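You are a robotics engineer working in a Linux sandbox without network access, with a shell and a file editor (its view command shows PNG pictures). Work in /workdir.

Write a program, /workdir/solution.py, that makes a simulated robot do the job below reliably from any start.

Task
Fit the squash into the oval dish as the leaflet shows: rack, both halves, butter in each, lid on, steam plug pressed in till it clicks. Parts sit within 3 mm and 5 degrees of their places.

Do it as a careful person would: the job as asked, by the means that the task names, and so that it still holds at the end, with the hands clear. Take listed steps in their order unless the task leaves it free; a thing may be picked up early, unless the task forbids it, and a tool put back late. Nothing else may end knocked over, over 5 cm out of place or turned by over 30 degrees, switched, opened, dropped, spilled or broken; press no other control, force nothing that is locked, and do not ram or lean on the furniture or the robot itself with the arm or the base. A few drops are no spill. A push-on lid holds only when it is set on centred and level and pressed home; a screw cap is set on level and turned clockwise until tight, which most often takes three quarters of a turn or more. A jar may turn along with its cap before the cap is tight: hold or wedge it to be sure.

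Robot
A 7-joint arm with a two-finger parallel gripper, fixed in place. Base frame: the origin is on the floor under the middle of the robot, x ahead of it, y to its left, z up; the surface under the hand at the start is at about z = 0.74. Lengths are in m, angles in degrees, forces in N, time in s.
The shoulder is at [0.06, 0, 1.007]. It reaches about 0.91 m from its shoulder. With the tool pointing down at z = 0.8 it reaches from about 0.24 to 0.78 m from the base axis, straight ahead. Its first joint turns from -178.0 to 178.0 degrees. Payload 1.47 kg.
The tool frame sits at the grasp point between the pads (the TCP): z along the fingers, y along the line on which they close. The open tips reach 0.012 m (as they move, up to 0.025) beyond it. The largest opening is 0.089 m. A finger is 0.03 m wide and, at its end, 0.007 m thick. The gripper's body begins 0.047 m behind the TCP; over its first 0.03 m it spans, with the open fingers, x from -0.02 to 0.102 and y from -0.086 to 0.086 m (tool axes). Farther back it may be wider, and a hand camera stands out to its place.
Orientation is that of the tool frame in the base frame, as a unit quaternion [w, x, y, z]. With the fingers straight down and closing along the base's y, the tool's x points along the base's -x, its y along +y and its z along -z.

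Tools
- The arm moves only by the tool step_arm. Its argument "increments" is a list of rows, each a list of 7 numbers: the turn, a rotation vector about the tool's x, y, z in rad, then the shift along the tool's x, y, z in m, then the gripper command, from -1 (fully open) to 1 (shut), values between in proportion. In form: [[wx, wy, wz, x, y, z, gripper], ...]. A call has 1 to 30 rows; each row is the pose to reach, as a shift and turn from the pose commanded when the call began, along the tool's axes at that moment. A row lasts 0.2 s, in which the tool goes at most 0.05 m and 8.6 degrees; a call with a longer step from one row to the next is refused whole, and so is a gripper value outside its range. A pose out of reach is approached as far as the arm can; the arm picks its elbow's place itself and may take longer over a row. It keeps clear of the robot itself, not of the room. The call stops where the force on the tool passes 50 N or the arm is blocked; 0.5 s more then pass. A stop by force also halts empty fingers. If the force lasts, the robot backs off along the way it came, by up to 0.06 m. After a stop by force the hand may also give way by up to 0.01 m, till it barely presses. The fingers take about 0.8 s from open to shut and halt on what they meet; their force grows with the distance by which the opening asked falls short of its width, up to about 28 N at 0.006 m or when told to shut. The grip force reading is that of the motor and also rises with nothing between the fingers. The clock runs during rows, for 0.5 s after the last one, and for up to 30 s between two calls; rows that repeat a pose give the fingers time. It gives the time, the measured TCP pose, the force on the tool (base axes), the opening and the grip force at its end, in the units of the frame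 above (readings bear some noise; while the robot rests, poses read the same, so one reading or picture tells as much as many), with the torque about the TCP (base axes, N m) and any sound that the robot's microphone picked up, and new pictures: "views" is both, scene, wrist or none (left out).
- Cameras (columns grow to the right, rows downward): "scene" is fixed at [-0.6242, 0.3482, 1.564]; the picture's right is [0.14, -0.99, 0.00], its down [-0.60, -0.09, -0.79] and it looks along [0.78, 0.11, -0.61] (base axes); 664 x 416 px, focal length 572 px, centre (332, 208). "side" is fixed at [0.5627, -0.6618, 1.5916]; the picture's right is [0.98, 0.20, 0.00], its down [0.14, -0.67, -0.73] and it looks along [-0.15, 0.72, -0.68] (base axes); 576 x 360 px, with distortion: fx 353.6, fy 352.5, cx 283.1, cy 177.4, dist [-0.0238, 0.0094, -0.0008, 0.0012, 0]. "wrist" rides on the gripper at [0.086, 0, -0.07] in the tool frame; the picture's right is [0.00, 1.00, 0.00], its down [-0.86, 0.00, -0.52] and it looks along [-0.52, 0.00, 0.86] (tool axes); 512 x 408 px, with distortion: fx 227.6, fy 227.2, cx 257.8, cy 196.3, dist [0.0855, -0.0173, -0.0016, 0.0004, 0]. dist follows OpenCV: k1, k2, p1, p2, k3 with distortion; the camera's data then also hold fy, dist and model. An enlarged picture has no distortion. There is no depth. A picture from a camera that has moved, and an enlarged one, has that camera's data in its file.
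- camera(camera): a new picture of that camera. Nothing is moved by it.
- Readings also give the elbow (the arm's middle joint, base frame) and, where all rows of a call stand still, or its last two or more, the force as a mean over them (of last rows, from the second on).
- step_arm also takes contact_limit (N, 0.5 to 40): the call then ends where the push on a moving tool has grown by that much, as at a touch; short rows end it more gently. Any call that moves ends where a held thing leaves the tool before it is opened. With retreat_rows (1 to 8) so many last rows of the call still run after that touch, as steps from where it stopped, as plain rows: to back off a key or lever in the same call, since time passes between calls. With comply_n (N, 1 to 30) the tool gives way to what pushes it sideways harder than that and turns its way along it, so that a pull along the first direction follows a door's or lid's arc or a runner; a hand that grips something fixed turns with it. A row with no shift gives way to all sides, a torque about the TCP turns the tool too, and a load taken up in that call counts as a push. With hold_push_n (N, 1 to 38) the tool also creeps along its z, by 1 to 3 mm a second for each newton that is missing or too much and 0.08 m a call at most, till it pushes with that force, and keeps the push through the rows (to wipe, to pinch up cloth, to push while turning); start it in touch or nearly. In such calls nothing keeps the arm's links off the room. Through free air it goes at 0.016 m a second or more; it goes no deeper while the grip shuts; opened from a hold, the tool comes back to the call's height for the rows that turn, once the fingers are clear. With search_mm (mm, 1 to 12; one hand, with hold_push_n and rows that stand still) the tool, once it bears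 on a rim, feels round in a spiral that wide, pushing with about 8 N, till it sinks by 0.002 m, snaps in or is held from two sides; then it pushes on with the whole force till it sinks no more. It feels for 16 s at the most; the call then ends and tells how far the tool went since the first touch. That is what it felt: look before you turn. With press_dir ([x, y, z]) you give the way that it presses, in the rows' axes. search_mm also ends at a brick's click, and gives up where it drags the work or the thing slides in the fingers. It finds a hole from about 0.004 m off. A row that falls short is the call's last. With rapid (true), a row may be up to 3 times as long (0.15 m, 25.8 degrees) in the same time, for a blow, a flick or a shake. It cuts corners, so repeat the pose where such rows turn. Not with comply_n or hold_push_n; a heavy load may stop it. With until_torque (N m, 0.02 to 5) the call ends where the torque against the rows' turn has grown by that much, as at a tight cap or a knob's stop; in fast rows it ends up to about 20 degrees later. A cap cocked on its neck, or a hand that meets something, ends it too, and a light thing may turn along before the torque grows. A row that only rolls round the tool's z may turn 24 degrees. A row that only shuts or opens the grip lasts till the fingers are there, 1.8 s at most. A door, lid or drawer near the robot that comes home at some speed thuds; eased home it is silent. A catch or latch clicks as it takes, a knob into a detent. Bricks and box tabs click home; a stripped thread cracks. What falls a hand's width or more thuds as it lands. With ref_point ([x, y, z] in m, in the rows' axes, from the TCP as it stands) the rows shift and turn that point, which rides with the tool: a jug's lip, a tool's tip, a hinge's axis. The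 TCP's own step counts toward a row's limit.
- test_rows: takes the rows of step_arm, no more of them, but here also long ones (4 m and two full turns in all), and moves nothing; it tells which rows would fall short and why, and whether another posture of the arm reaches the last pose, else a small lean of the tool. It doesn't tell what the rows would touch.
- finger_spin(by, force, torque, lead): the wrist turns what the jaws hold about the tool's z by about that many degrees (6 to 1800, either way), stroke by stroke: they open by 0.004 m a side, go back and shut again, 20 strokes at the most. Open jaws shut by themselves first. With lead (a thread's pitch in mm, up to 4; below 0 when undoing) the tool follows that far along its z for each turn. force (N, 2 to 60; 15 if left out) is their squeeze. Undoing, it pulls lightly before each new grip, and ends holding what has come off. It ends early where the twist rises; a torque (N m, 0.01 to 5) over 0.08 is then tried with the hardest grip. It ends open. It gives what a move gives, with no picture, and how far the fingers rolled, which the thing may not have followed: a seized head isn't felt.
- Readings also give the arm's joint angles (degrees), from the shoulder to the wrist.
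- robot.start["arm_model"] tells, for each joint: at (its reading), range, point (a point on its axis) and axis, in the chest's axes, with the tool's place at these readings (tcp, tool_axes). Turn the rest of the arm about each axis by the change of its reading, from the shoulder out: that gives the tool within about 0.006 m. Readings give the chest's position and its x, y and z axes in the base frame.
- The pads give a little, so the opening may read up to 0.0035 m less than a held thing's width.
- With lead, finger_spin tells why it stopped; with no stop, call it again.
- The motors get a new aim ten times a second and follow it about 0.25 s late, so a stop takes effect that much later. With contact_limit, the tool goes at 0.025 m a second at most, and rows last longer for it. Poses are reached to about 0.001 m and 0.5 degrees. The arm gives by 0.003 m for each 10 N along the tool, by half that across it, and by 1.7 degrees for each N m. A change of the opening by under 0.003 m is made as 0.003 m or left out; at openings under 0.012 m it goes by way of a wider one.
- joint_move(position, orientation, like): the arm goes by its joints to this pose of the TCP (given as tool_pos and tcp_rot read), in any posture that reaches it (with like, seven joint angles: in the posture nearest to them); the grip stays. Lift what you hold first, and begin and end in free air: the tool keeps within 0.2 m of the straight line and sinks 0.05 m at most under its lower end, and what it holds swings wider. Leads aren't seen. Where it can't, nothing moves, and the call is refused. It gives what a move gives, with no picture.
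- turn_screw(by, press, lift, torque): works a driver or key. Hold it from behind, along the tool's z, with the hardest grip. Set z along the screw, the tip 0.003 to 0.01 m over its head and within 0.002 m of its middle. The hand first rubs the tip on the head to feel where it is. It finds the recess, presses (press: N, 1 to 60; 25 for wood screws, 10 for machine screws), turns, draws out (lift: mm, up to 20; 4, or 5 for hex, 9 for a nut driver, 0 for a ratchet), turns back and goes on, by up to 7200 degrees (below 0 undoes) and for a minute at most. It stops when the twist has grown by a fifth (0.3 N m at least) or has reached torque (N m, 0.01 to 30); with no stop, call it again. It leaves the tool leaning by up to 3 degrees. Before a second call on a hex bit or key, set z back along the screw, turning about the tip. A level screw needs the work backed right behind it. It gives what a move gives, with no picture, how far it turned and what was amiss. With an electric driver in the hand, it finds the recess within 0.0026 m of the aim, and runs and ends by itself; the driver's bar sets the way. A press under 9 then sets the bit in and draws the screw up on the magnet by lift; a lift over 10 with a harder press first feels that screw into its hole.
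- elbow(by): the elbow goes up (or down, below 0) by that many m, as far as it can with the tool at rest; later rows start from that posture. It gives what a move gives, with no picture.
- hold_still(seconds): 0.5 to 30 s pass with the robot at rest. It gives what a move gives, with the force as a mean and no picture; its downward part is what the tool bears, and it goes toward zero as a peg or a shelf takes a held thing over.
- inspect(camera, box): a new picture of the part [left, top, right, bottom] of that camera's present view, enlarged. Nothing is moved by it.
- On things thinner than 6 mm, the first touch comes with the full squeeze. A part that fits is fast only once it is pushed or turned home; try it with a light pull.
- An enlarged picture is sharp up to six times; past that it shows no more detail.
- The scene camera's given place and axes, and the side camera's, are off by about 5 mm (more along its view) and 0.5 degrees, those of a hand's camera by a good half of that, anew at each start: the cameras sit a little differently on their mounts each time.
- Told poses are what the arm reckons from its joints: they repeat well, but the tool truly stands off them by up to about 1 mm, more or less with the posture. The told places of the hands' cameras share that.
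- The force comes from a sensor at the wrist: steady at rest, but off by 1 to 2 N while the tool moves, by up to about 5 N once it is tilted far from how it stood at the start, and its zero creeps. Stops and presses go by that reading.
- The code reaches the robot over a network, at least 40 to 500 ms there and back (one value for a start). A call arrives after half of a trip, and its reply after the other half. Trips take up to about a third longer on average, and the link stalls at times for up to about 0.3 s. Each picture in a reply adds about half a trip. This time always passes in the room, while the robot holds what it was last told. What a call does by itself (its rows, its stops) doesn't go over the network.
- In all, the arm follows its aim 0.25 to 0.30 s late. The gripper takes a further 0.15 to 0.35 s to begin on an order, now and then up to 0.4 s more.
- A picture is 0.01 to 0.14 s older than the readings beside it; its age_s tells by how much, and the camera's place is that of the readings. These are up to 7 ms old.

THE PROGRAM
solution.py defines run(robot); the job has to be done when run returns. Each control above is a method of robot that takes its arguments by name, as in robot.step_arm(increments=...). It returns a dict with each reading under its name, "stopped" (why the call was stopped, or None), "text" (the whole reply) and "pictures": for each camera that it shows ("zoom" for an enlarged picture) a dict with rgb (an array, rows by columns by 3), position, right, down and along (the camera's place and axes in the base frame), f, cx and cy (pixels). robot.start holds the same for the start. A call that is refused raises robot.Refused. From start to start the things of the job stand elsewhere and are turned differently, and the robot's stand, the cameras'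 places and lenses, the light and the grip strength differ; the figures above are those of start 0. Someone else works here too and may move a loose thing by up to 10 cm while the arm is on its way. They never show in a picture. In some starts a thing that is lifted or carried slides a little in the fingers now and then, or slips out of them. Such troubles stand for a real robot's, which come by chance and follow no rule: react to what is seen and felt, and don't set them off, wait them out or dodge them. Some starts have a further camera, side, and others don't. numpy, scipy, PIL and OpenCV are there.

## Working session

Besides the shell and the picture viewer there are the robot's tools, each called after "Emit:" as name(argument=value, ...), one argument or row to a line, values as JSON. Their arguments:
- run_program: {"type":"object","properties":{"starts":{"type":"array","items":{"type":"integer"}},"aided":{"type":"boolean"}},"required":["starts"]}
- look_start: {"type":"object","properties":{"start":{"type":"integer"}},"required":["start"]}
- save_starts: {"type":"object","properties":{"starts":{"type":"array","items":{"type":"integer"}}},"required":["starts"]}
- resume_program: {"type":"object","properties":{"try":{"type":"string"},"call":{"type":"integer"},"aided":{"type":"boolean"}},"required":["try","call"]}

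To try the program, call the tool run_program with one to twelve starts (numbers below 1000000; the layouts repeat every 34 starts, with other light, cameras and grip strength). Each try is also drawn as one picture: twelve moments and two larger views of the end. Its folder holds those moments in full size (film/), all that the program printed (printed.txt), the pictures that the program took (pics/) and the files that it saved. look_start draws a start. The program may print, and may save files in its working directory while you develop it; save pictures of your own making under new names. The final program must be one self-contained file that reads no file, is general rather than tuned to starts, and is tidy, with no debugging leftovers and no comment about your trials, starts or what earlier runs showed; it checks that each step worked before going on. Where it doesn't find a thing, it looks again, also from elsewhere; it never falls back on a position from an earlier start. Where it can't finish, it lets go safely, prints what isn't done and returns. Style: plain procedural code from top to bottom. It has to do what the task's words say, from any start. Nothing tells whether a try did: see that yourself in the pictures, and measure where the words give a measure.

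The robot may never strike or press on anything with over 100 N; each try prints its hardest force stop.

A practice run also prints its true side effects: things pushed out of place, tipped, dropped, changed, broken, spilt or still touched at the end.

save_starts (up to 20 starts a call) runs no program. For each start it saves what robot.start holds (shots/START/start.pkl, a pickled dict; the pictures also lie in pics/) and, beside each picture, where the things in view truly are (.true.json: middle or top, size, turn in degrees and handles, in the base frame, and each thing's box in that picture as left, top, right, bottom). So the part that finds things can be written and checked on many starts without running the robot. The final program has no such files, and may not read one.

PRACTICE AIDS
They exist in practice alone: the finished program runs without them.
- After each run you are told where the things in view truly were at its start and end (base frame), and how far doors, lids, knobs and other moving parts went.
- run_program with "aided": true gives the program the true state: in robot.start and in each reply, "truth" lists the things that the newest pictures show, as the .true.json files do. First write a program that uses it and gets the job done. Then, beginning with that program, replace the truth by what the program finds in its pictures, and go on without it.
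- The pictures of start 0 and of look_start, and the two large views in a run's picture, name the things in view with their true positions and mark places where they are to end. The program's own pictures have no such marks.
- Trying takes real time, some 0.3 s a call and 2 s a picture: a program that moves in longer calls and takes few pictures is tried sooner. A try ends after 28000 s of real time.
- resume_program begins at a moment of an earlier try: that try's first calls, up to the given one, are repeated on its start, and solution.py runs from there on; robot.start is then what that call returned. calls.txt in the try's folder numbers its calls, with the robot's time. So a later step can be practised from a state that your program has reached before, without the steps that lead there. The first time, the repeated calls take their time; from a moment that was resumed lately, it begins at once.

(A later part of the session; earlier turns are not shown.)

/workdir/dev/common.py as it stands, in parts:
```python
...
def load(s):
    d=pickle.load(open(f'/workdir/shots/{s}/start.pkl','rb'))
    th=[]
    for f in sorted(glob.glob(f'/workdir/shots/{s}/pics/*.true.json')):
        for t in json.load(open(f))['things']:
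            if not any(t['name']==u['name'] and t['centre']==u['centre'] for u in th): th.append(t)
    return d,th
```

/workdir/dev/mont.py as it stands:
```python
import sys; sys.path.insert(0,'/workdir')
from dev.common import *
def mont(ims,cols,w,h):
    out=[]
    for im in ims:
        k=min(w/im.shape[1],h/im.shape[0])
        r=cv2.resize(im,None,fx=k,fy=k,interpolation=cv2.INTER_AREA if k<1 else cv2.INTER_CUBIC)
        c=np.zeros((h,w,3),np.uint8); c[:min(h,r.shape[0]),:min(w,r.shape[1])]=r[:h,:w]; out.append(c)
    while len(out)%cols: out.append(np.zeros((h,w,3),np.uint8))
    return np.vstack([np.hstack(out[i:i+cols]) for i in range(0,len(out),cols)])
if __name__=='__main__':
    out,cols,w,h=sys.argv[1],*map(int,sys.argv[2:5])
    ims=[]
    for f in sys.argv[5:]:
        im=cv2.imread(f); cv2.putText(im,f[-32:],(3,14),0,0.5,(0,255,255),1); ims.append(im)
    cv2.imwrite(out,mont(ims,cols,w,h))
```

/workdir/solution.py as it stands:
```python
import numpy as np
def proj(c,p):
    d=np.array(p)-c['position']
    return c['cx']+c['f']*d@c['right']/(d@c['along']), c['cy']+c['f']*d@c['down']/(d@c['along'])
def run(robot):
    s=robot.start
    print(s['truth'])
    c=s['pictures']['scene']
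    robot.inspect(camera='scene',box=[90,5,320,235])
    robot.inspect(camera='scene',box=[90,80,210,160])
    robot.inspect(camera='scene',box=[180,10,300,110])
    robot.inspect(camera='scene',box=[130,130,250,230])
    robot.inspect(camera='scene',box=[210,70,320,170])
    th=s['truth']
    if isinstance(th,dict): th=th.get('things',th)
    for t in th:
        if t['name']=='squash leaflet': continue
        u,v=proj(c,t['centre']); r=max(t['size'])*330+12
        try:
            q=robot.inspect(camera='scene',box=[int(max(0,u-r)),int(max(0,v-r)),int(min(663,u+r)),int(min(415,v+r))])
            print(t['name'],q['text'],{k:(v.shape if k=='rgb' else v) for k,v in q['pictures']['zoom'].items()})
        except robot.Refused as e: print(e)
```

View /tmp/m1.png

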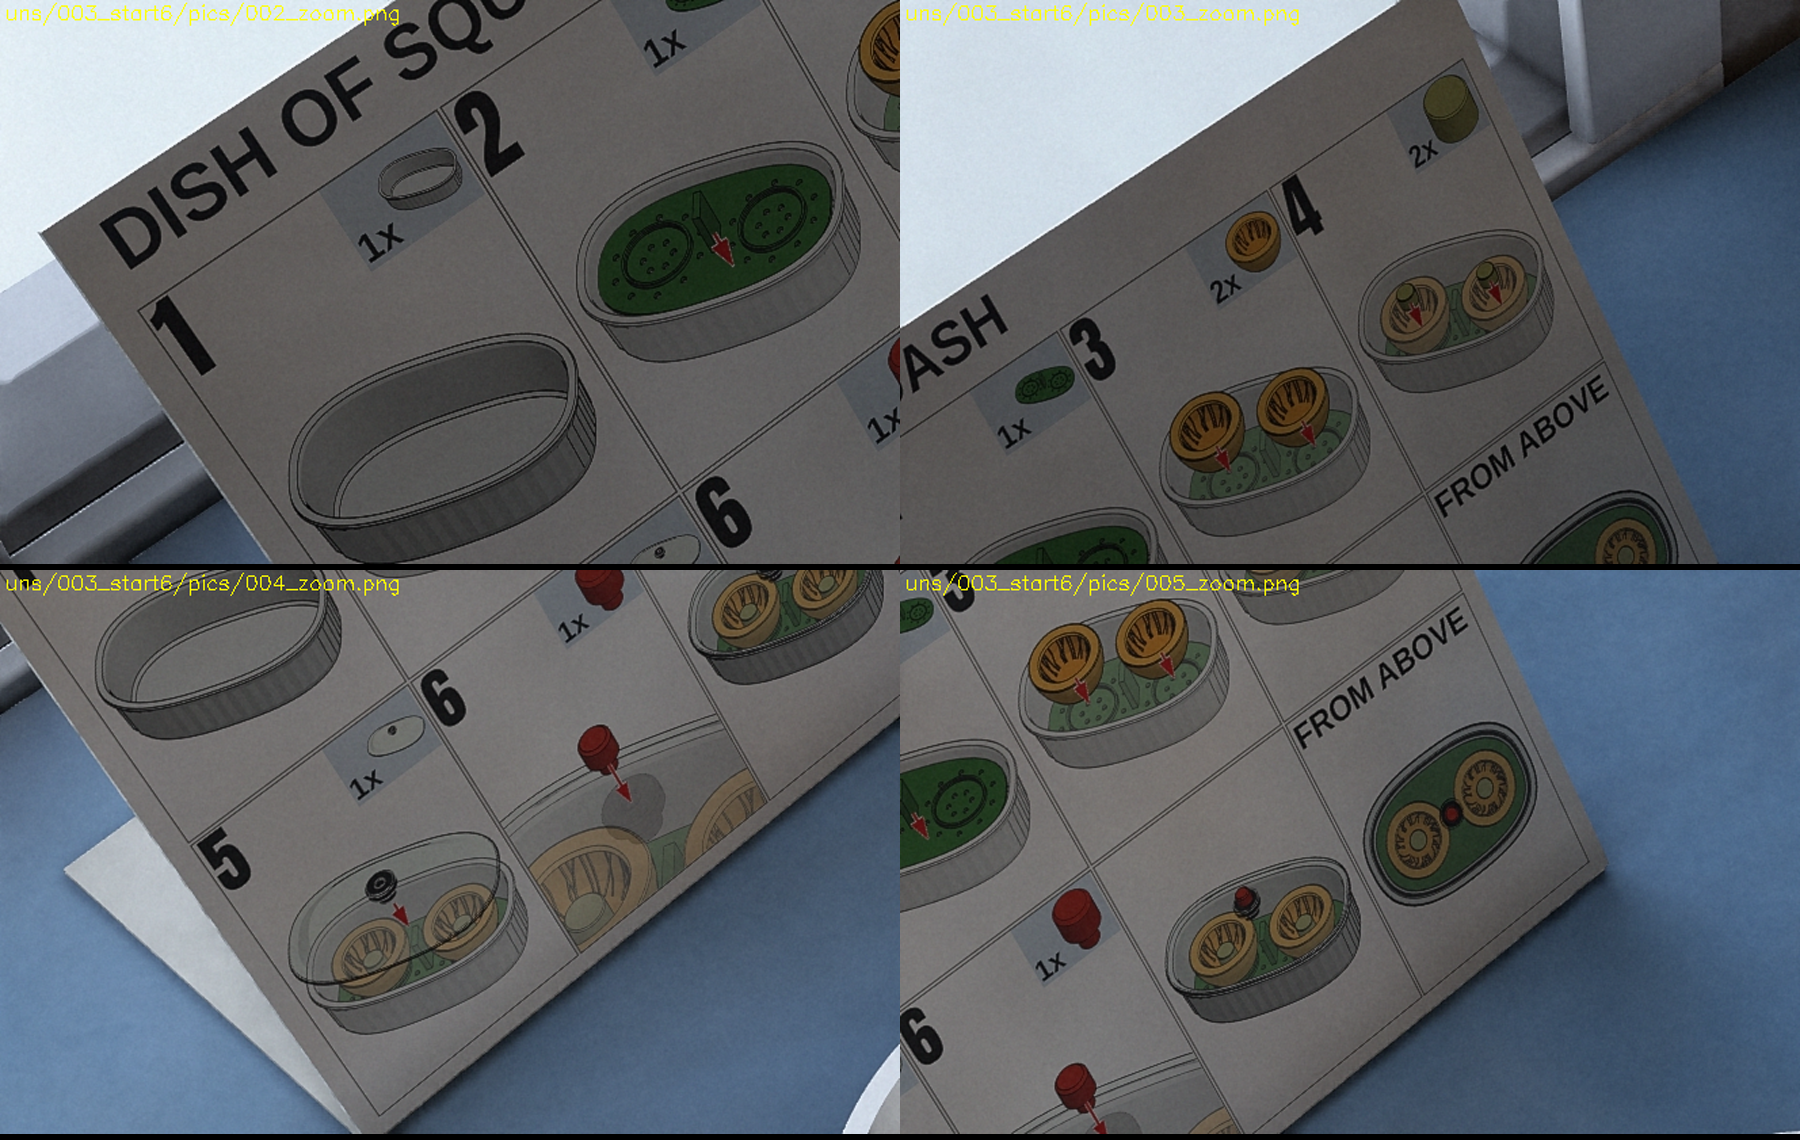

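View /tmp/m2.png

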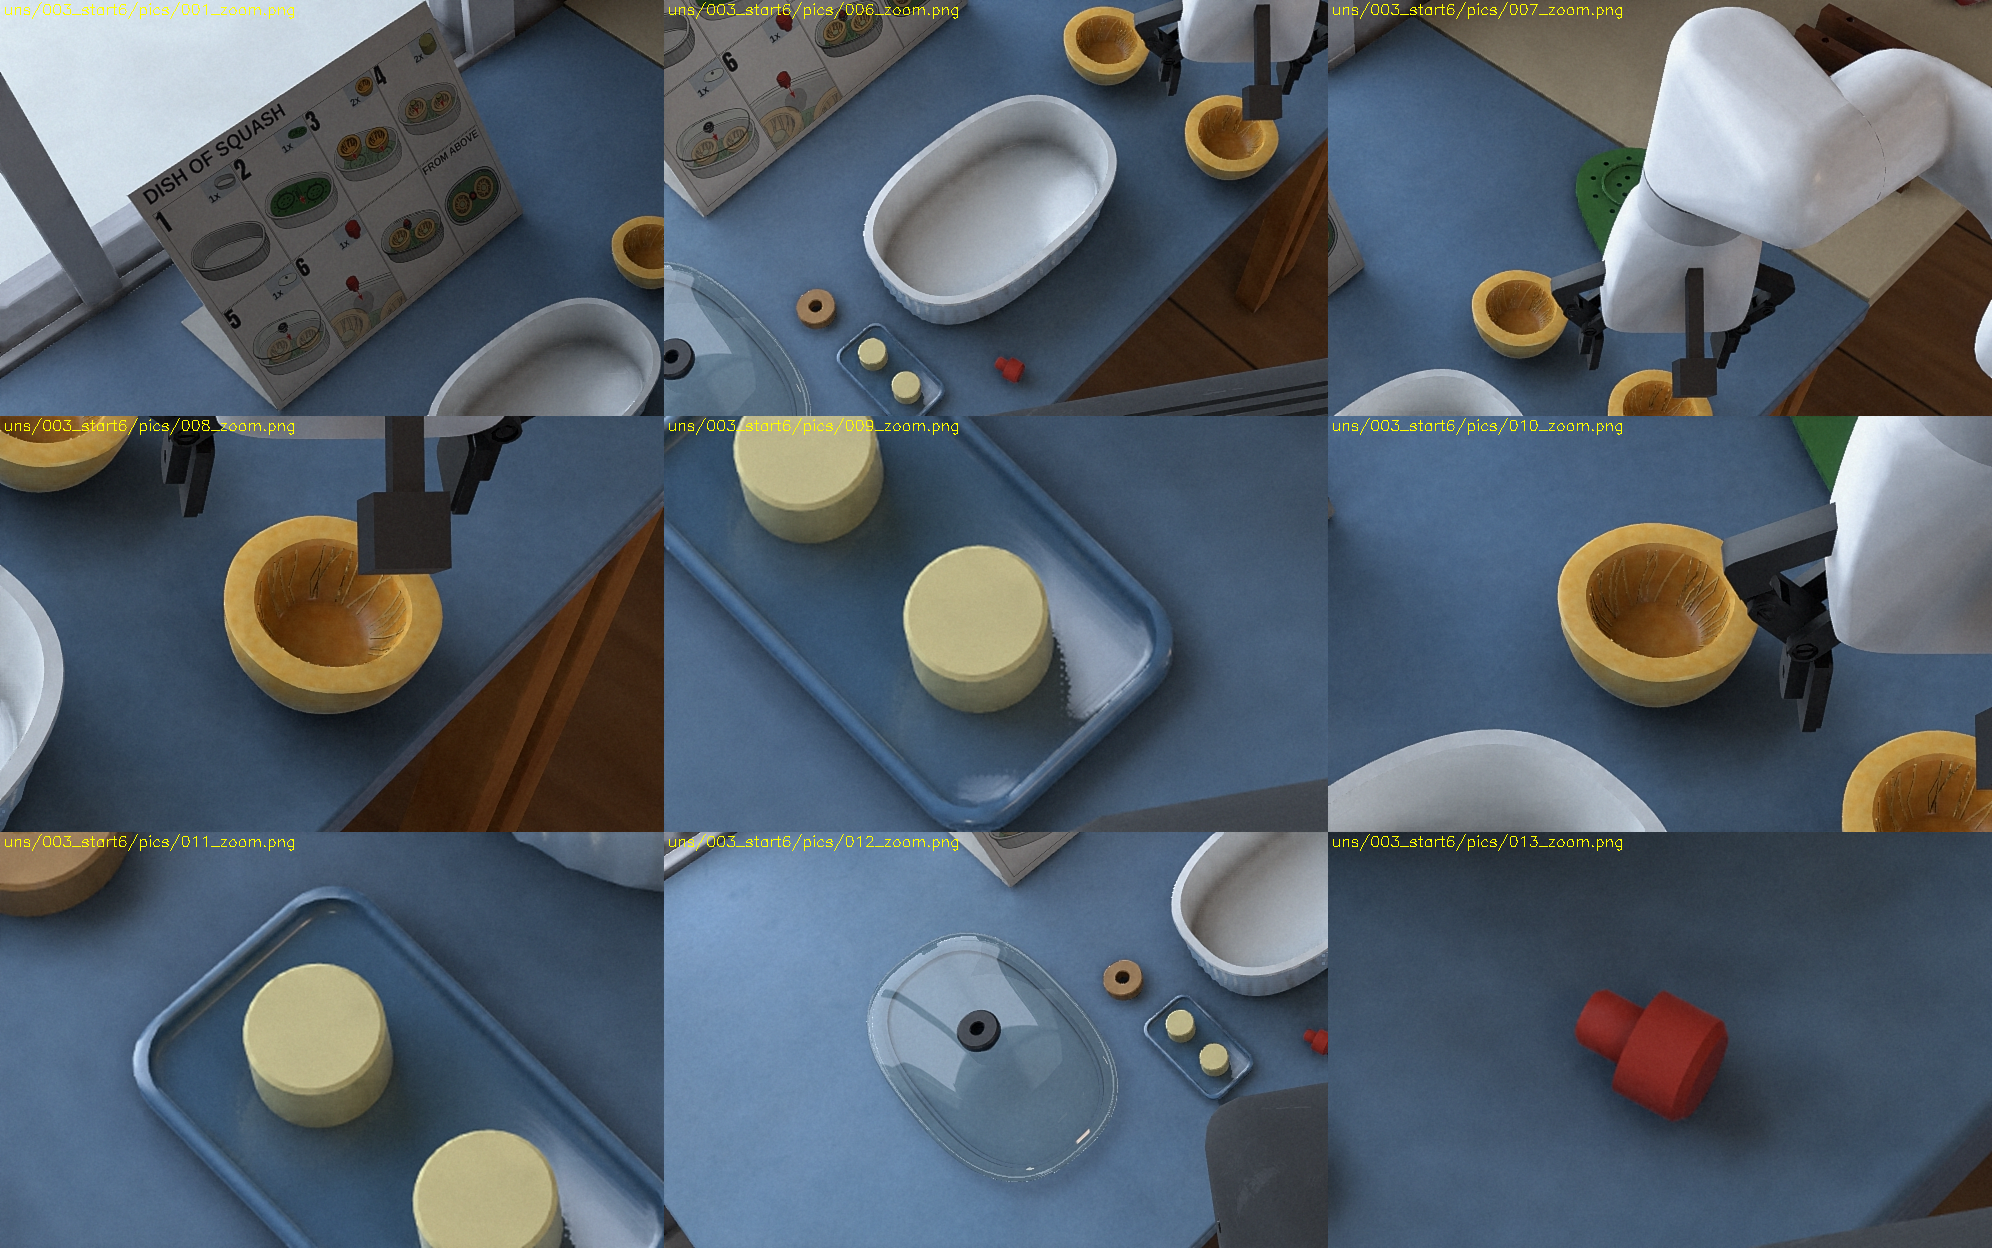

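```bash
cd /workdir; mkdir -p src; cat > src/x_base.py <<'E'
import numpy as np, cv2, pickle
from scipy.spatial.transform import Rotation as Rot
SH=np.array([0.06,0,1.007])
def pose(R,p):
    T=np.eye(4); T[:3,:3]=R; T[:3,3]=p; return T
def rv(v): return Rot.from_rotvec(v).as_matrix()
def tovec(R): return Rot.from_matrix(R).as_rotvec()
def Rz(a): return rv([0,0,np.radians(a)])
def Ry(a): return rv([0,np.radians(a),0])
def Rx(a): return rv([np.radians(a),0,0])
def down(yaw): return Rz(yaw)@np.diag([1.,-1,-1])   # tool x (camera side) heads yaw
def tool(r):
    w,x,y,z=r['tcp_rot']; return pose(Rot.from_quat([x,y,z,w]).as_matrix(),r['tool_pos'])
def quat(R):
    x,y,z,w=Rot.from_matrix(R).as_quat(); return [float(w),float(x),float(y),float(z)]
def fk(m,q):
    R=np.eye(3); p=np.array([0,0,1.007]); ax=[]; pt=[]
    for a,c,d in zip(m['axis'],m['point'],np.radians(np.array(q)-m['at'])):
        a=np.array(a)/np.linalg.norm(a); c=np.array(c)
        ax.append(R@a); pt.append(R@c+p)
        Q=cv2.Rodrigues(a*d)[0]; p=p+R@(c-Q@c); R=R@Q
    T=pose(R@np.array(m['tool_axes']).T,R@np.array(m['tcp'])+p)
    ax=np.array(ax); J=np.vstack([np.cross(ax,T[:3,3]-np.array(pt)).T,ax.T])
    return T,J
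def ik(m,T):
    az=np.degrees(np.arctan2(T[1,3],T[0,3]-.06)); yaw=np.degrees(np.arctan2(T[0,1],-T[1,1]))
    q0=np.array([az,10,0,100,0,70,(az-yaw+180)%360-180.]); q=q0.copy(); lim=np.array(m['range'])
    for i in range(80):
        F,J=fk(m,q); e=np.r_[T[:3,3]-F[:3,3],0.3*tovec(T[:3,:3]@F[:3,:3].T)]; J[3:]*=0.3
        J[:,2]*=0
        d=J.T@np.linalg.solve(J@J.T+1e-4*np.eye(6),e)
        q=np.clip(q+np.degrees(d)*min(1,0.3/max(abs(d).max(),1e-9)),lim[:,0]+2,lim[:,1]-2)
        if np.linalg.norm(e)<1e-4: return q
    return None
S={}
def note(r):
    S['r']=r; S['T']=tool(r); return r
def begin(robot):
    S['robot']=robot; note(robot.start); S['m']=robot.start.get('arm_model'); S['g']=-1; S['log']=[]
def jmove(T):
    q=ik(S['m'],T)
    if q is None: print('no ik',T[:3,3]); return None
    try: r=note(S['robot'].joint_move(position=T[:3,3].tolist(),orientation=quat(T[:3,:3]),like=q.tolist()))
    except S['robot'].Refused as e: print('refused',e); return None
    print('jm',np.round(q),r['joint angles'],np.round((S['T']-T)[:3,3]*1e3,1),r['t'],r['stopped']); return r
def go(T,g=None,step=0.03,turn=6,hold=0,**kw):
    if g is not None: S['g']=g
    D=np.linalg.inv(S['T'])@T; w=tovec(D[:3,:3]); v=D[:3,3]
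    n=int(min(30-hold,max(1,np.ceil(np.linalg.norm(v)/step),np.ceil(np.degrees(np.linalg.norm(w))/turn))))
    rows=[[*map(float,w*k/n),*map(float,v*k/n),S['g']] for k in list(range(1,n+1))+[n]*hold]
    return note(S['robot'].step_arm(increments=rows,views='none',**kw))
def proj(c,p):
    d=np.array(p)-c['position']; x=d@c['right']/(d@c['along']); y=d@c['down']/(d@c['along'])
    k=c.get('dist',[0,0]); r=x*x+y*y; s=1+k[0]*r+k[1]*r*r
    return np.array([c['cx']+c['f']*x*s,c['cy']+c['f']*y*s])
def snap(tag,cam='wrist',at=None,rad=None):
    rb=S['robot']
    if at is None: r=rb.camera(camera=cam); c=r['pictures'][cam]
    else:
        c=dict(rb.start['pictures'][cam])
        if cam=='wrist':
            D=S['T']@np.linalg.inv(tool(rb.start))
            c['position']=D[:3,:3]@c['position']+D[:3,3]
            for k in('right','down','along'): c[k]=D[:3,:3]@c[k]
        u,v=proj(c,at); q=1.15*rad*c['f']/((np.array(at)-c['position'])@c['along']); h,w=c['rgb'].shape[:2]
        try: r=rb.inspect(camera=cam,box=[int(max(0,u-q)),int(max(0,v-q)),int(min(w,u+q)),int(min(h,v+q))]); c=r['pictures']['zoom']
        except rb.Refused as e: print(e); return
    S['log'].append(dict(tag=tag,cam=cam,pic=c,T=S['T'].copy(),truth=r.get('truth'),gap=S['r']['finger_gap'])); print('pic',len(S['log']),tag,cam); return r
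def save(): pickle.dump(S['log'],open('log.pkl','wb'))
def things(r,name): return [t for t in r['truth'] if name in t['name']]
def view_pose(at,dist,yaw,pitch,off=18):
    R=down(yaw)@Ry(pitch); ray=R@np.array([-np.sin(np.radians(off)),0,np.cos(np.radians(off))])
    return pose(R,np.array(at)-ray*dist-R@np.array([0.086,0,-0.07]))
E
cat > src/e1.py <<'E'
def run(robot):
    begin(robot); s=robot.start
    print(fk(S['m'],s['joint angles'])[0], S['T'])
    def up():
        T=S['T'].copy(); T[2,3]=max(T[2,3],1.0); go(T)
    for name,rad,dist in(('rack',.135,.27),('squash half',.06,.2),('dish',.15,.3),('butter round',.03,.18),('steam plug',.025,.18),('lid',.15,.3)):
        t=things(s,name)[0]; c=np.array(t['centre']); az=np.degrees(np.arctan2(c[1],c[0]-.06))
        for dy,pitch in((-90,18),(0,0),(90,0)):
            if jmove(view_pose(c,dist,az+dy,pitch)) is None: continue
            if dy==0: snap(name)
            snap(name,at=c,rad=rad)
        up()
    # low views
    for name,rad,dist,dy,pitch in(('rack',.13,.3,-90,-50),('rack',.13,.3,-165,-50),('squash half',.06,.25,-165,-55),('dish',.15,.3,-120,-45),('lid',.15,.3,-165,-50),('lid',.04,.22,-165,-60),('lid',.15,.3,90,-55),('steam plug',.025,.2,-90,-45)):
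        t=things(s,name)[0]; c=np.array(t['centre']); az=np.degrees(np.arctan2(c[1],c[0]-.06))
        T=view_pose(c,dist,az+dy,pitch); H=T.copy(); H[2,3]=1.0
        print(name,T[:3,3])
        T[2,3]=max(T[2,3],.80 if name!='dish' else .85)
        if ik(S['m'],T) is None or jmove(H) is None: continue
        r=go(T); print(r['stopped'],r['joint angles'])
        snap(name+' low',at=c,rad=rad); up()
    print(S['r']['text'])
    save()
E
cat src/x_base.py src/e1.py > solution.py; python3 - <<'E'
import sys; sys.path.insert(0,'/workdir')
from dev.common import load
exec(open('/workdir/src/x_base.py').read())
for s in (0,8):
    d,_=load(s); m=d['arm_model']; d2,_=load(5)
    print(np.round(fk(m,d2['joint angles'])[0]-tool(d2),4))
print(ik(m,pose(down(30),[.5,.3,.8])))
for tilt in (0,10,15,20,25,30,40,50):
    for z in (0.78,0.9,1.0):
        rs=[r for r in np.arange(0.1,1,.01) if ik(m,pose(Ry(-tilt)@down(0),[.06+r,0,z])) is not None]
        print(tilt,z,round(min(rs),2),round(max(rs),2),end=' | ')
    print()
E
```

```text
[[-0.     -0.0014 -0.0006 -0.0001]
 [-0.0014  0.     -0.0019 -0.0003]
 [ 0.0006 -0.0019  0.      0.    ]
 [ 0.      0.      0.      0.    ]]
[[-0.     -0.0014 -0.0006 -0.0001]
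 [-0.0014  0.     -0.002  -0.0002]
 [ 0.0006 -0.002  -0.     -0.0001]
 [ 0.      0.      0.      0.    ]]
[ 3.42922344e+01  2.48493657e+01  0.00000000e+00  1.13415464e+02
 -1.63602230e-03  4.17299780e+01  4.29211843e+00]
0 0.78 0.22 0.72 | 0 0.9 0.12 0.7 | 0 1.0 0.1 0.67 | 
10 0.78 0.27 0.76 | 10 0.9 0.2 0.75 | 10 1.0 0.1 0.72 | 
15 0.78 0.29 0.78 | 15 0.9 0.23 0.77 | 15 1.0 0.1 0.75 | 
20 0.78 0.3 0.8 | 20 0.9 0.27 0.79 | 20 1.0 0.1 0.77 | 
25 0.78 0.32 0.82 | 25 0.9 0.29 0.81 | 25 1.0 0.13 0.79 | 
30 0.78 0.33 0.83 | 30 0.9 0.32 0.83 | 30 1.0 0.16 0.81 | 
40 0.78 0.34 0.85 | 40 0.9 0.36 0.86 | 40 1.0 0.28 0.85 | 
50 0.78 0.31 0.87 | 50 0.9 0.39 0.88 | 50 1.0 0.35 0.88 | 
```

Emit:
run_program(
  starts=[4],
  aided=true,
)

```text
start 4: the program ran to its end; ended at 110 s after 72 calls; force stops 0; side effects: none; picture: runs/004_start4/film.png
truly, at the start (base frame, m): oval dish middle [0.379, 0.366, 0.777], turned 24.0 degrees; steaming rack middle [0.626, 0.01, 0.77], turned -120.0 degrees; small squash half middle [0.444, 0.11, 0.765], turned -45.0 degrees; herb butter round middle [0.147, 0.406, 0.753], turned -26.0 degrees; small squash half middle [0.549, 0.187, 0.765], turned -145.0 degrees; herb butter round middle [0.169, 0.45, 0.753], turned -26.0 degrees; domed lid middle [0.07, 0.65, 0.77], turned 140.0 degrees; steam plug middle [0.142, 0.298, 0.751], turned 8.0 degrees; squash leaflet middle [0.625, 0.575, 0.873], turned -49.0 degrees
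truly, at the end (base frame, m): oval dish middle [0.379, 0.366, 0.777], turned 24.0 degrees; steaming rack middle [0.626, 0.01, 0.77], turned -120.0 degrees; small squash half middle [0.444, 0.11, 0.765], turned -45.0 degrees; herb butter round middle [0.147, 0.406, 0.753], turned -26.0 degrees; small squash half middle [0.549, 0.187, 0.765], turned -145.0 degrees; herb butter round middle [0.169, 0.45, 0.753], turned -26.0 degrees; domed lid middle [0.07, 0.65, 0.77], turned 140.0 degrees; steam plug middle [0.142, 0.298, 0.751], turned 8.0 degrees; butter saucer middle [0.158, 0.428, 0.744], turned 64.0 degrees; plug stand middle [0.239, 0.504, 0.747], turned -45.0 degrees
, -28.1, 1.5, 163.8, 1.0, 44.3, -0.6] [-0.5  0.1 -0.1] 58.5 None
pic 18 steam plug wrist
pic 19 steam plug wrist
jm [ 69. -21.   0. 158.   0.  42. -96.] [69.0, -20.4, 0.0, 158.0, 0.1, 42.6, -95.8] [-0.4 -0.1 -0.3] 61.5 None
pic 20 steam plug wrist
jm [101.  43.   0.  54. -18.  86. 103.] [102.0, 43.1, -2.3, 54.6, -16.0, 86.0, 103.0] [-0.1 -0.1 -0.6] 67.9 None
pic 21 lid wrist
jm [89. 41.  0. 56.  0. 84. -0.] [87.8, 40.8, 2.3, 55.7, -1.6, 83.4, 0.6] [ 1.  -0.3  0.6] 70.9 None
pic 22 lid wrist
pic 23 lid wrist
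jm [ 90.  39.   0.  59.   0.  82. -89.] [90.2, 38.7, -0.9, 59.2, 0.6, 82.1, -89.6] [0.3 0.3 0.4] 73.7 None
pic 24 lid wrist
rack [ 0.62898986 -0.1592259   0.90326667]
jm [-33.  47.   0.  52.  42. 108.  60.] [-32.5, 47.1, -0.2, 52.5, 42.4, 108.1, 59.6] [ 0.1  0.9 -0.2] 79.2 None
None [-31.4, 49.7, -1.0, 62.4, 41.2, 98.5, 51.3]
pic 25 rack low wrist
rack [ 0.46331416 -0.03668687  0.90326667]
jm [ -6. -37.   0. 161.  64.  19. 103.] [-6.7, -37.4, 0.6, 161.0, 64.2, 19.1, 102.7] [-0.1  0.4  0.6] 85.9 None
None [3.3, -20.1, -8.6, 157.9, 111.3, 14.9, 52.3]
pic 26 rack low wrist
squash half [0.33048613 0.04183496 0.86838965]
dish [0.4299179  0.21749322 0.92451086]
jm [  9.  -6.   0. 126.  46.  76.  62.] [8.8, -5.7, 0.2, 125.5, 45.7, 75.6, 62.0] [-0.1  0.6  0.3] 90.8 None
None [9.1, 0.9, 0.6, 130.7, 49.4, 67.7, 52.9]
pic 27 dish low wrist
lid [0.11128568 0.48586031 0.90326667]
jm [ 85. -17.   0. 145.  75.  15.  93.] [82.2, -17.2, 2.7, 144.6, 75.1, 15.7, 93.2] [-0.5  0.1 -0.1] 95.6 None
None [82.6, -3.7, 1.5, 142.2, 113.2, 16.6, 52.8]
pic 28 lid low wrist
lid [0.09721542 0.54179953 0.85521876]
jm [ 86.  -6.   0. 134. 111.  16.  59.] [83.3, -6.4, 2.9, 133.9, 110.8, 16.7, 59.2] [ 0.1  0.1 -0.1] 100.2 None
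None [79.5, 11.9, 2.3, 134.9, 140.5, 31.1, 23.3]
pic 29 lid low wrist
lid [-0.11020189  0.65277234  0.88800824]
steam plug [0.20745965 0.27998761 0.85311181]
jm [ 36. -12.   0. 130.  34.  93.  44.] [37.7, -12.4, -1.4, 130.3, 33.5, 93.3, 44.0] [-0.4  0.1 -0.1] 106.9 None
None [37.8, 2.4, 0.6, 140.1, 36.8, 72.4, 31.0]
pic 30 steam plug low wrist
t: 110.3
tool_pos: [0.2072, 0.2807, 1.0003]
tcp_rot: [-0.052, 0.916, -0.123, -0.378]
force: [-1.1, 0.2, 0.4]
torque: [-0.03, -0.15, -0.01]
finger_gap: 0.0888
grasp_force: 0.0
joint angles: [36.0, -12.5, 0.2, 130.2, 33.7, 93.3, 44.0]
elbow: [0.0499, -0.007, 1.3039]
joints allow a turn about the tool's z of: [130.0, -220.0]
chest position: [0.0002, 0.0001, 1.0069]
chest axes: [[1.0, 0.0, 0.0], [0.0, 1.0, 0.0], [0.0, 0.0, 1.0]]
```

```bash
cd /workdir; d=$(ls -d runs/* | tail -1); ls $d; cat $d/printed.txt | cut -c1-170 | tail -n +9 | head -90
```

```text
calls.txt
film
film.png
log.pkl
pics
printed.txt
solution.py
pic 1 rack wrist
jm [ 1. 18.  0. 95.  0. 67. -0.] [0.5, 18.2, 0.6, 95.3, -0.1, 66.3, -0.1] [-0.3 -0.5  0.2] 8.8 None
pic 2 rack wrist
pic 3 rack wrist
jm [  1.  19.   0.  94.   0.  67. -90.] [-2.0, 19.0, 3.1, 94.2, -0.9, 66.9, -90.0] [-0.  -0.5 -0.1] 11.6 None
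pic 4 rack wrist
jm [ 33.  -1.   0. 135. -22.  53. 121.] [27.4, -0.6, 5.2, 134.7, -21.7, 53.5, 120.8] [ 0.1 -0.2 -0.3] 17.7 None
pic 5 squash half wrist
jm [ 16. -11.   0. 144.   0.  48.   0.] [18.8, -11.5, -2.8, 143.6, -1.0, 47.9, 0.7] [-0.4 -0.4 -0. ] 21.0 None
pic 6 squash half wrist
pic 7 squash half wrist
jm [ 13.  -7.   0. 139.   0.  48. -93.] [12.6, -6.7, -0.1, 138.7, 0.1, 48.0, -93.6] [ 0.1 -0.   0.4] 23.9 None
pic 8 squash half wrist
jm [ 64.   6.   0. 107. -18.  72. 111.] [60.1, 6.3, 3.9, 107.2, -18.8, 72.3, 111.7] [ 0.4 -0.  -0.2] 30.2 None
pic 9 dish wrist
jm [ 49.   3.   0. 109.   0.  68.   0.] [46.2, 3.3, 2.7, 108.8, -0.1, 67.8, 0.0] [ 0.1 -0.6  0.3] 33.3 None
pic 10 dish wrist
pic 11 dish wrist
jm [ 50.   2.   0. 110.   0.  68. -89.] [43.4, 2.0, 6.4, 110.3, -0.1, 67.6, -89.1] [-0.3 -0.1  0.4] 36.1 None
pic 12 dish wrist
jm [ 93.   5.   0. 133. -23.  49. 122.] [91.2, 5.5, 2.3, 133.2, -23.5, 48.8, 122.4] [ 0.3 -0.2  0. ] 42.0 None
pic 13 butter round wrist
jm [ 78.  -6.   0. 144.   0.  42.   0.] [80.6, -6.0, -2.7, 143.9, -0.5, 42.0, 0.3] [ 0.6 -0.1  0.4] 45.4 None
pic 14 butter round wrist
pic 15 butter round wrist
jm [ 74.  -0.   0. 138.   0.  43. -94.] [78.6, -0.1, -5.0, 137.4, 0.1, 42.8, -94.2] [ 0.2  0.1 -0.2] 48.3 None
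pic 16 butter round wrist
jm [ 95. -12.   0. 153. -23.  48. 127.] [88.7, -12.1, 6.4, 153.3, -21.2, 47.3, 125.9] [-0.1 -0.2 -0.3] 55.1 None
pic 17 steam plug wrist
jm [ 75. -28.   0. 164.   0.  44.   0.] [73.4, -28.1, 1.5, 163.8, 1.0, 44.3, -0.6] [-0.5  0.1 -0.1] 58.5 None
pic 18 steam plug wrist
pic 19 steam plug wrist
jm [ 69. -21.   0. 158.   0.  42. -96.] [69.0, -20.4, 0.0, 158.0, 0.1, 42.6, -95.8] [-0.4 -0.1 -0.3] 61.5 None
pic 20 steam plug wrist
jm [101.  43.   0.  54. -18.  86. 103.] [102.0, 43.1, -2.3, 54.6, -16.0, 86.0, 103.0] [-0.1 -0.1 -0.6] 67.9 None
pic 21 lid wrist
jm [89. 41.  0. 56.  0. 84. -0.] [87.8, 40.8, 2.3, 55.7, -1.6, 83.4, 0.6] [ 1.  -0.3  0.6] 70.9 None
pic 22 lid wrist
pic 23 lid wrist
jm [ 90.  39.   0.  59.   0.  82. -89.] [90.2, 38.7, -0.9, 59.2, 0.6, 82.1, -89.6] [0.3 0.3 0.4] 73.7 None
pic 24 lid wrist
rack [ 0.62898986 -0.1592259   0.90326667]
jm [-33.  47.   0.  52.  42. 108.  60.] [-32.5, 47.1, -0.2, 52.5, 42.4, 108.1, 59.6] [ 0.1  0.9 -0.2] 79.2 None
None [-31.4, 49.7, -1.0, 62.4, 41.2, 98.5, 51.3]
pic 25 rack low wrist
rack [ 0.46331416 -0.03668687  0.90326667]
jm [ -6. -37.   0. 161.  64.  19. 103.] [-6.7, -37.4, 0.6, 161.0, 64.2, 19.1, 102.7] [-0.1  0.4  0.6] 85.9 None
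None [3.3, -20.1, -8.6, 157.9, 111.3, 14.9, 52.3]
pic 26 rack low wrist
squash half [0.33048613 0.04183496 0.86838965]
dish [0.4299179  0.21749322 0.92451086]
jm [  9.  -6.   0. 126.  46.  76.  62.] [8.8, -5.7, 0.2, 125.5, 45.7, 75.6, 62.0] [-0.1  0.6  0.3] 90.8 None
None [9.1, 0.9, 0.6, 130.7, 49.4, 67.7, 52.9]
pic 27 dish low wrist
lid [0.11128568 0.48586031 0.90326667]
jm [ 85. -17.   0. 145.  75.  15.  93.] [82.2, -17.2, 2.7, 144.6, 75.1, 15.7, 93.2] [-0.5  0.1 -0.1] 95.6 None
None [82.6, -3.7, 1.5, 142.2, 113.2, 16.6, 52.8]
pic 28 lid low wrist
lid [0.09721542 0.54179953 0.85521876]
jm [ 86.  -6.   0. 134. 111.  16.  59.] [83.3, -6.4, 2.9, 133.9, 110.8, 16.7, 59.2] [ 0.1  0.1 -0.1] 100.2 None
None [79.5, 11.9, 2.3, 134.9, 140.5, 31.1, 23.3]
pic 29 lid low wrist
lid [-0.11020189  0.65277234  0.88800824]
steam plug [0.20745965 0.27998761 0.85311181]
jm [ 36. -12.   0. 130.  34.  93.  44.] [37.7, -12.4, -1.4, 130.3, 33.5, 93.3, 44.0] [-0.4  0.1 -0.1] 106.9 None
None [37.8, 2.4, 0.6, 140.1, 36.8, 72.4, 31.0]
pic 30 steam plug low wrist
t: 110.3
tool_pos: [0.2072, 0.2807, 1.0003]
tcp_rot: [-0.052, 0.916, -0.123, -0.378]
force: [-1.1, 0.2, 0.4]
torque: [-0.03, -0.15, -0.01]
finger_gap: 0.0888
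grasp_force: 0.0
joint angles: [36.0, -12.5, 0.2, 130.2, 33.7, 93.3, 44.0]
elbow: [0.0499, -0.007, 1.3039]
joints allow a turn about the tool's z of: [130.0, -220.0]
chest position: [0.0002, 0.0001, 1.0069]
chest axes: [[1.0, 0.0, 0.0], [0.0, 1.0, 0.0], [0.0, 0.0, 1.0]]
```

```bash
cd /workdir; p=runs/004_start4/pics; python3 dev/mont.py /tmp/m1.png 4 512 408 $(for i in 001 003 005 007 009 013 017 019 021 023 025 026 027 028 029 030; do ls $p/${i}_*.png; done)
```

```text
ls: cannot access 'runs/004_start4/pics/001_*.png': No such file or directory
ls: cannot access 'runs/004_start4/pics/007_*.png': No such file or directory
ls: cannot access 'runs/004_start4/pics/017_*.png': No such file or directory
ls: cannot access 'runs/004_start4/pics/021_*.png': No such file or directory
ls: cannot access 'runs/004_start4/pics/027_*.png': No such file or directory
ls: cannot access 'runs/004_start4/pics/028_*.png': No such file or directory
ls: cannot access 'runs/004_start4/pics/030_*.png': No such file or directory
```

View /tmp/m1.png

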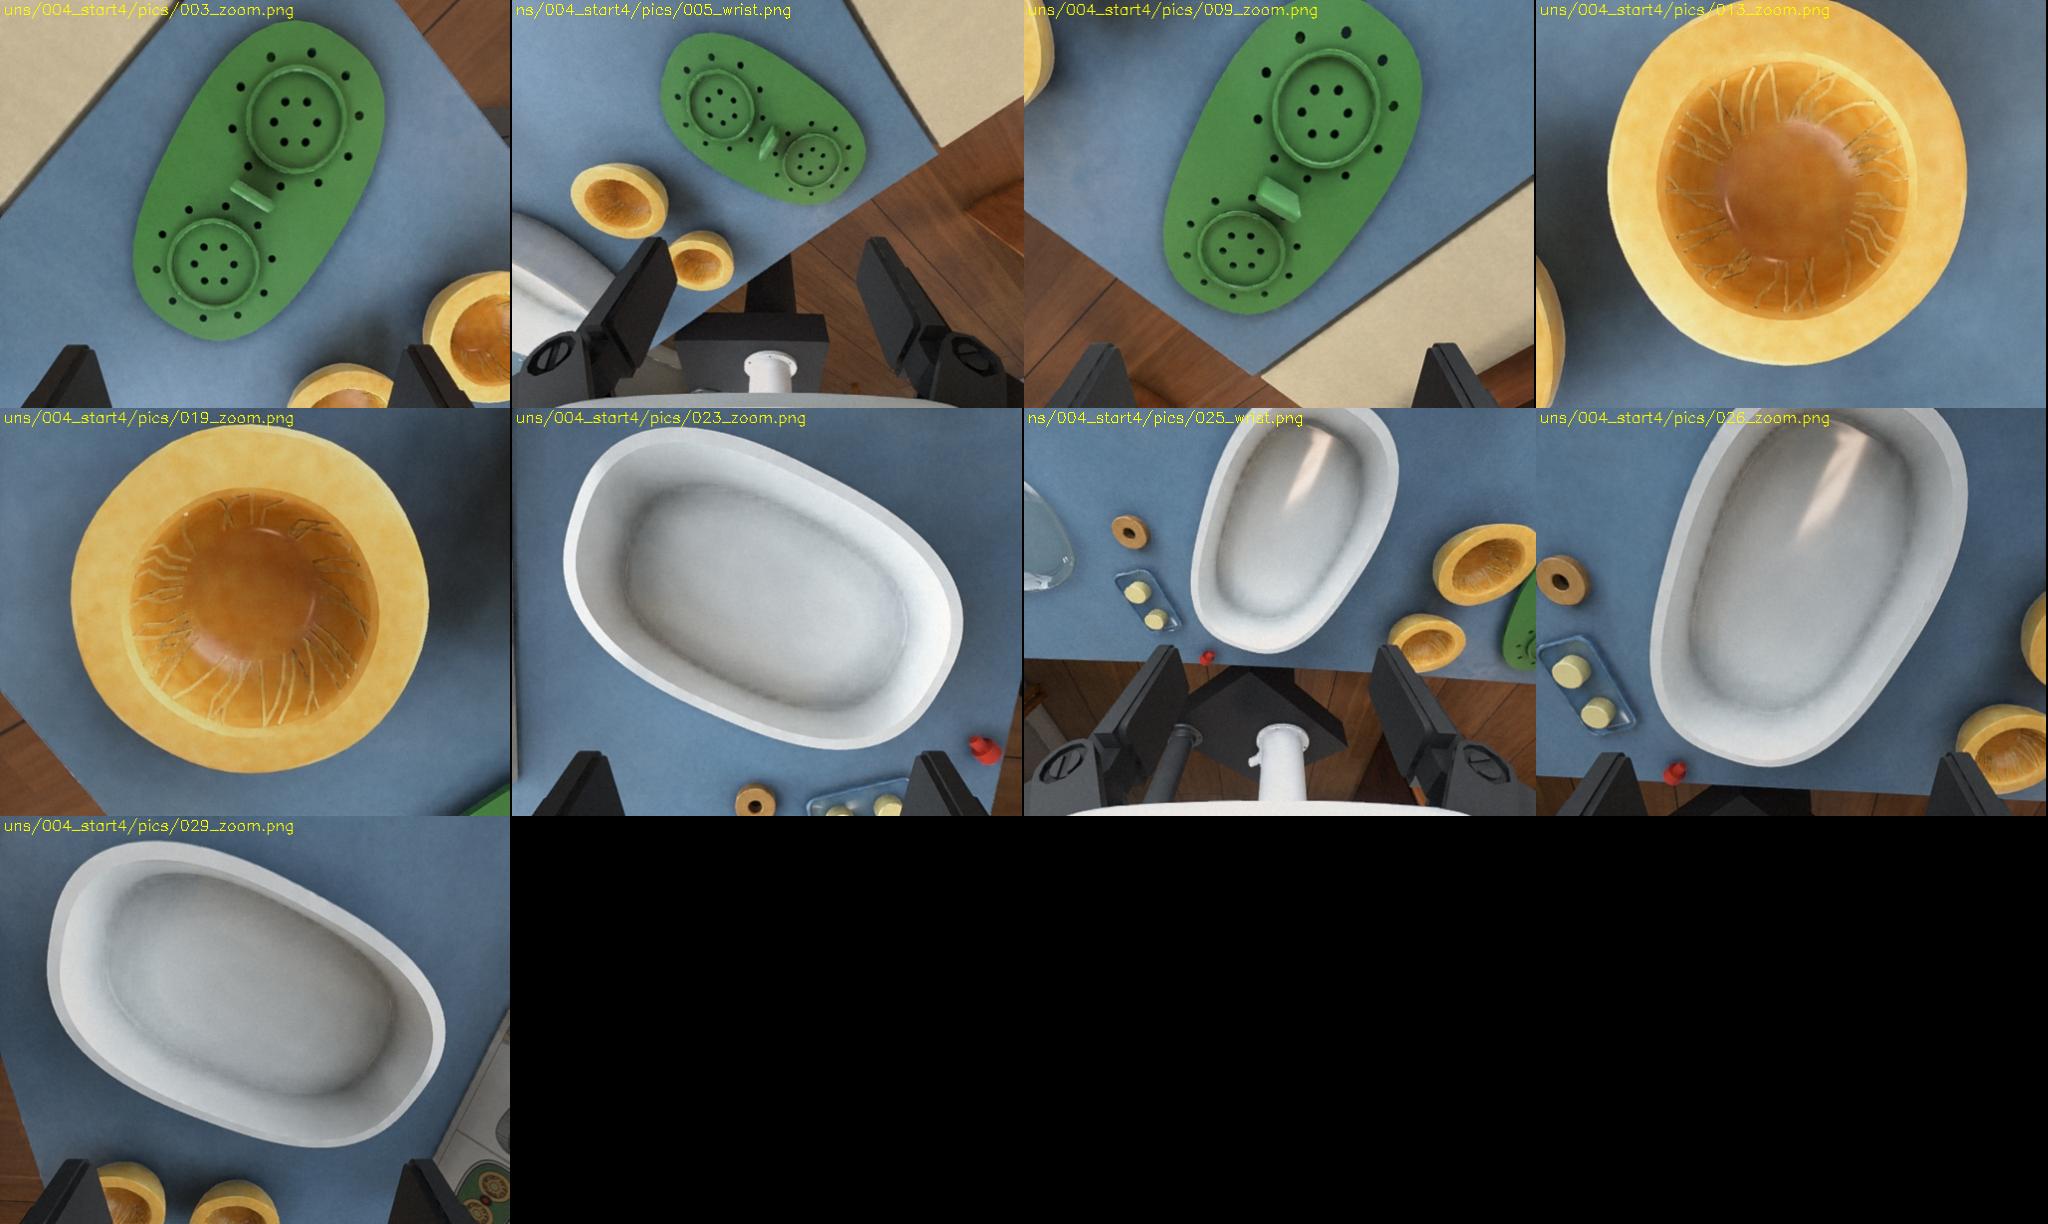

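```bash
cd /workdir; cat > dev/logm.py <<'E'
import sys; sys.path.insert(0,'/workdir')
from dev.mont import *
L=pickle.load(open(sys.argv[1]+'/log.pkl','rb'))
ims=[]
for i in map(int,sys.argv[4:]):
    im=L[i-1]['pic']['rgb'][:,:,::-1].copy(); cv2.putText(im,'%d %s'%(i,L[i-1]['tag']),(3,14),0,0.5,(0,255,255),1); ims.append(im)
w=int(sys.argv[3])
cv2.imwrite('/tmp/m1.png',mont(ims,int(sys.argv[2]),w,int(w*408/512)))
E
python3 dev/logm.py runs/004_start4 4 480 13 17 19 20 21 23 25 26 27 28 29 30
```

```text
(no output)
```

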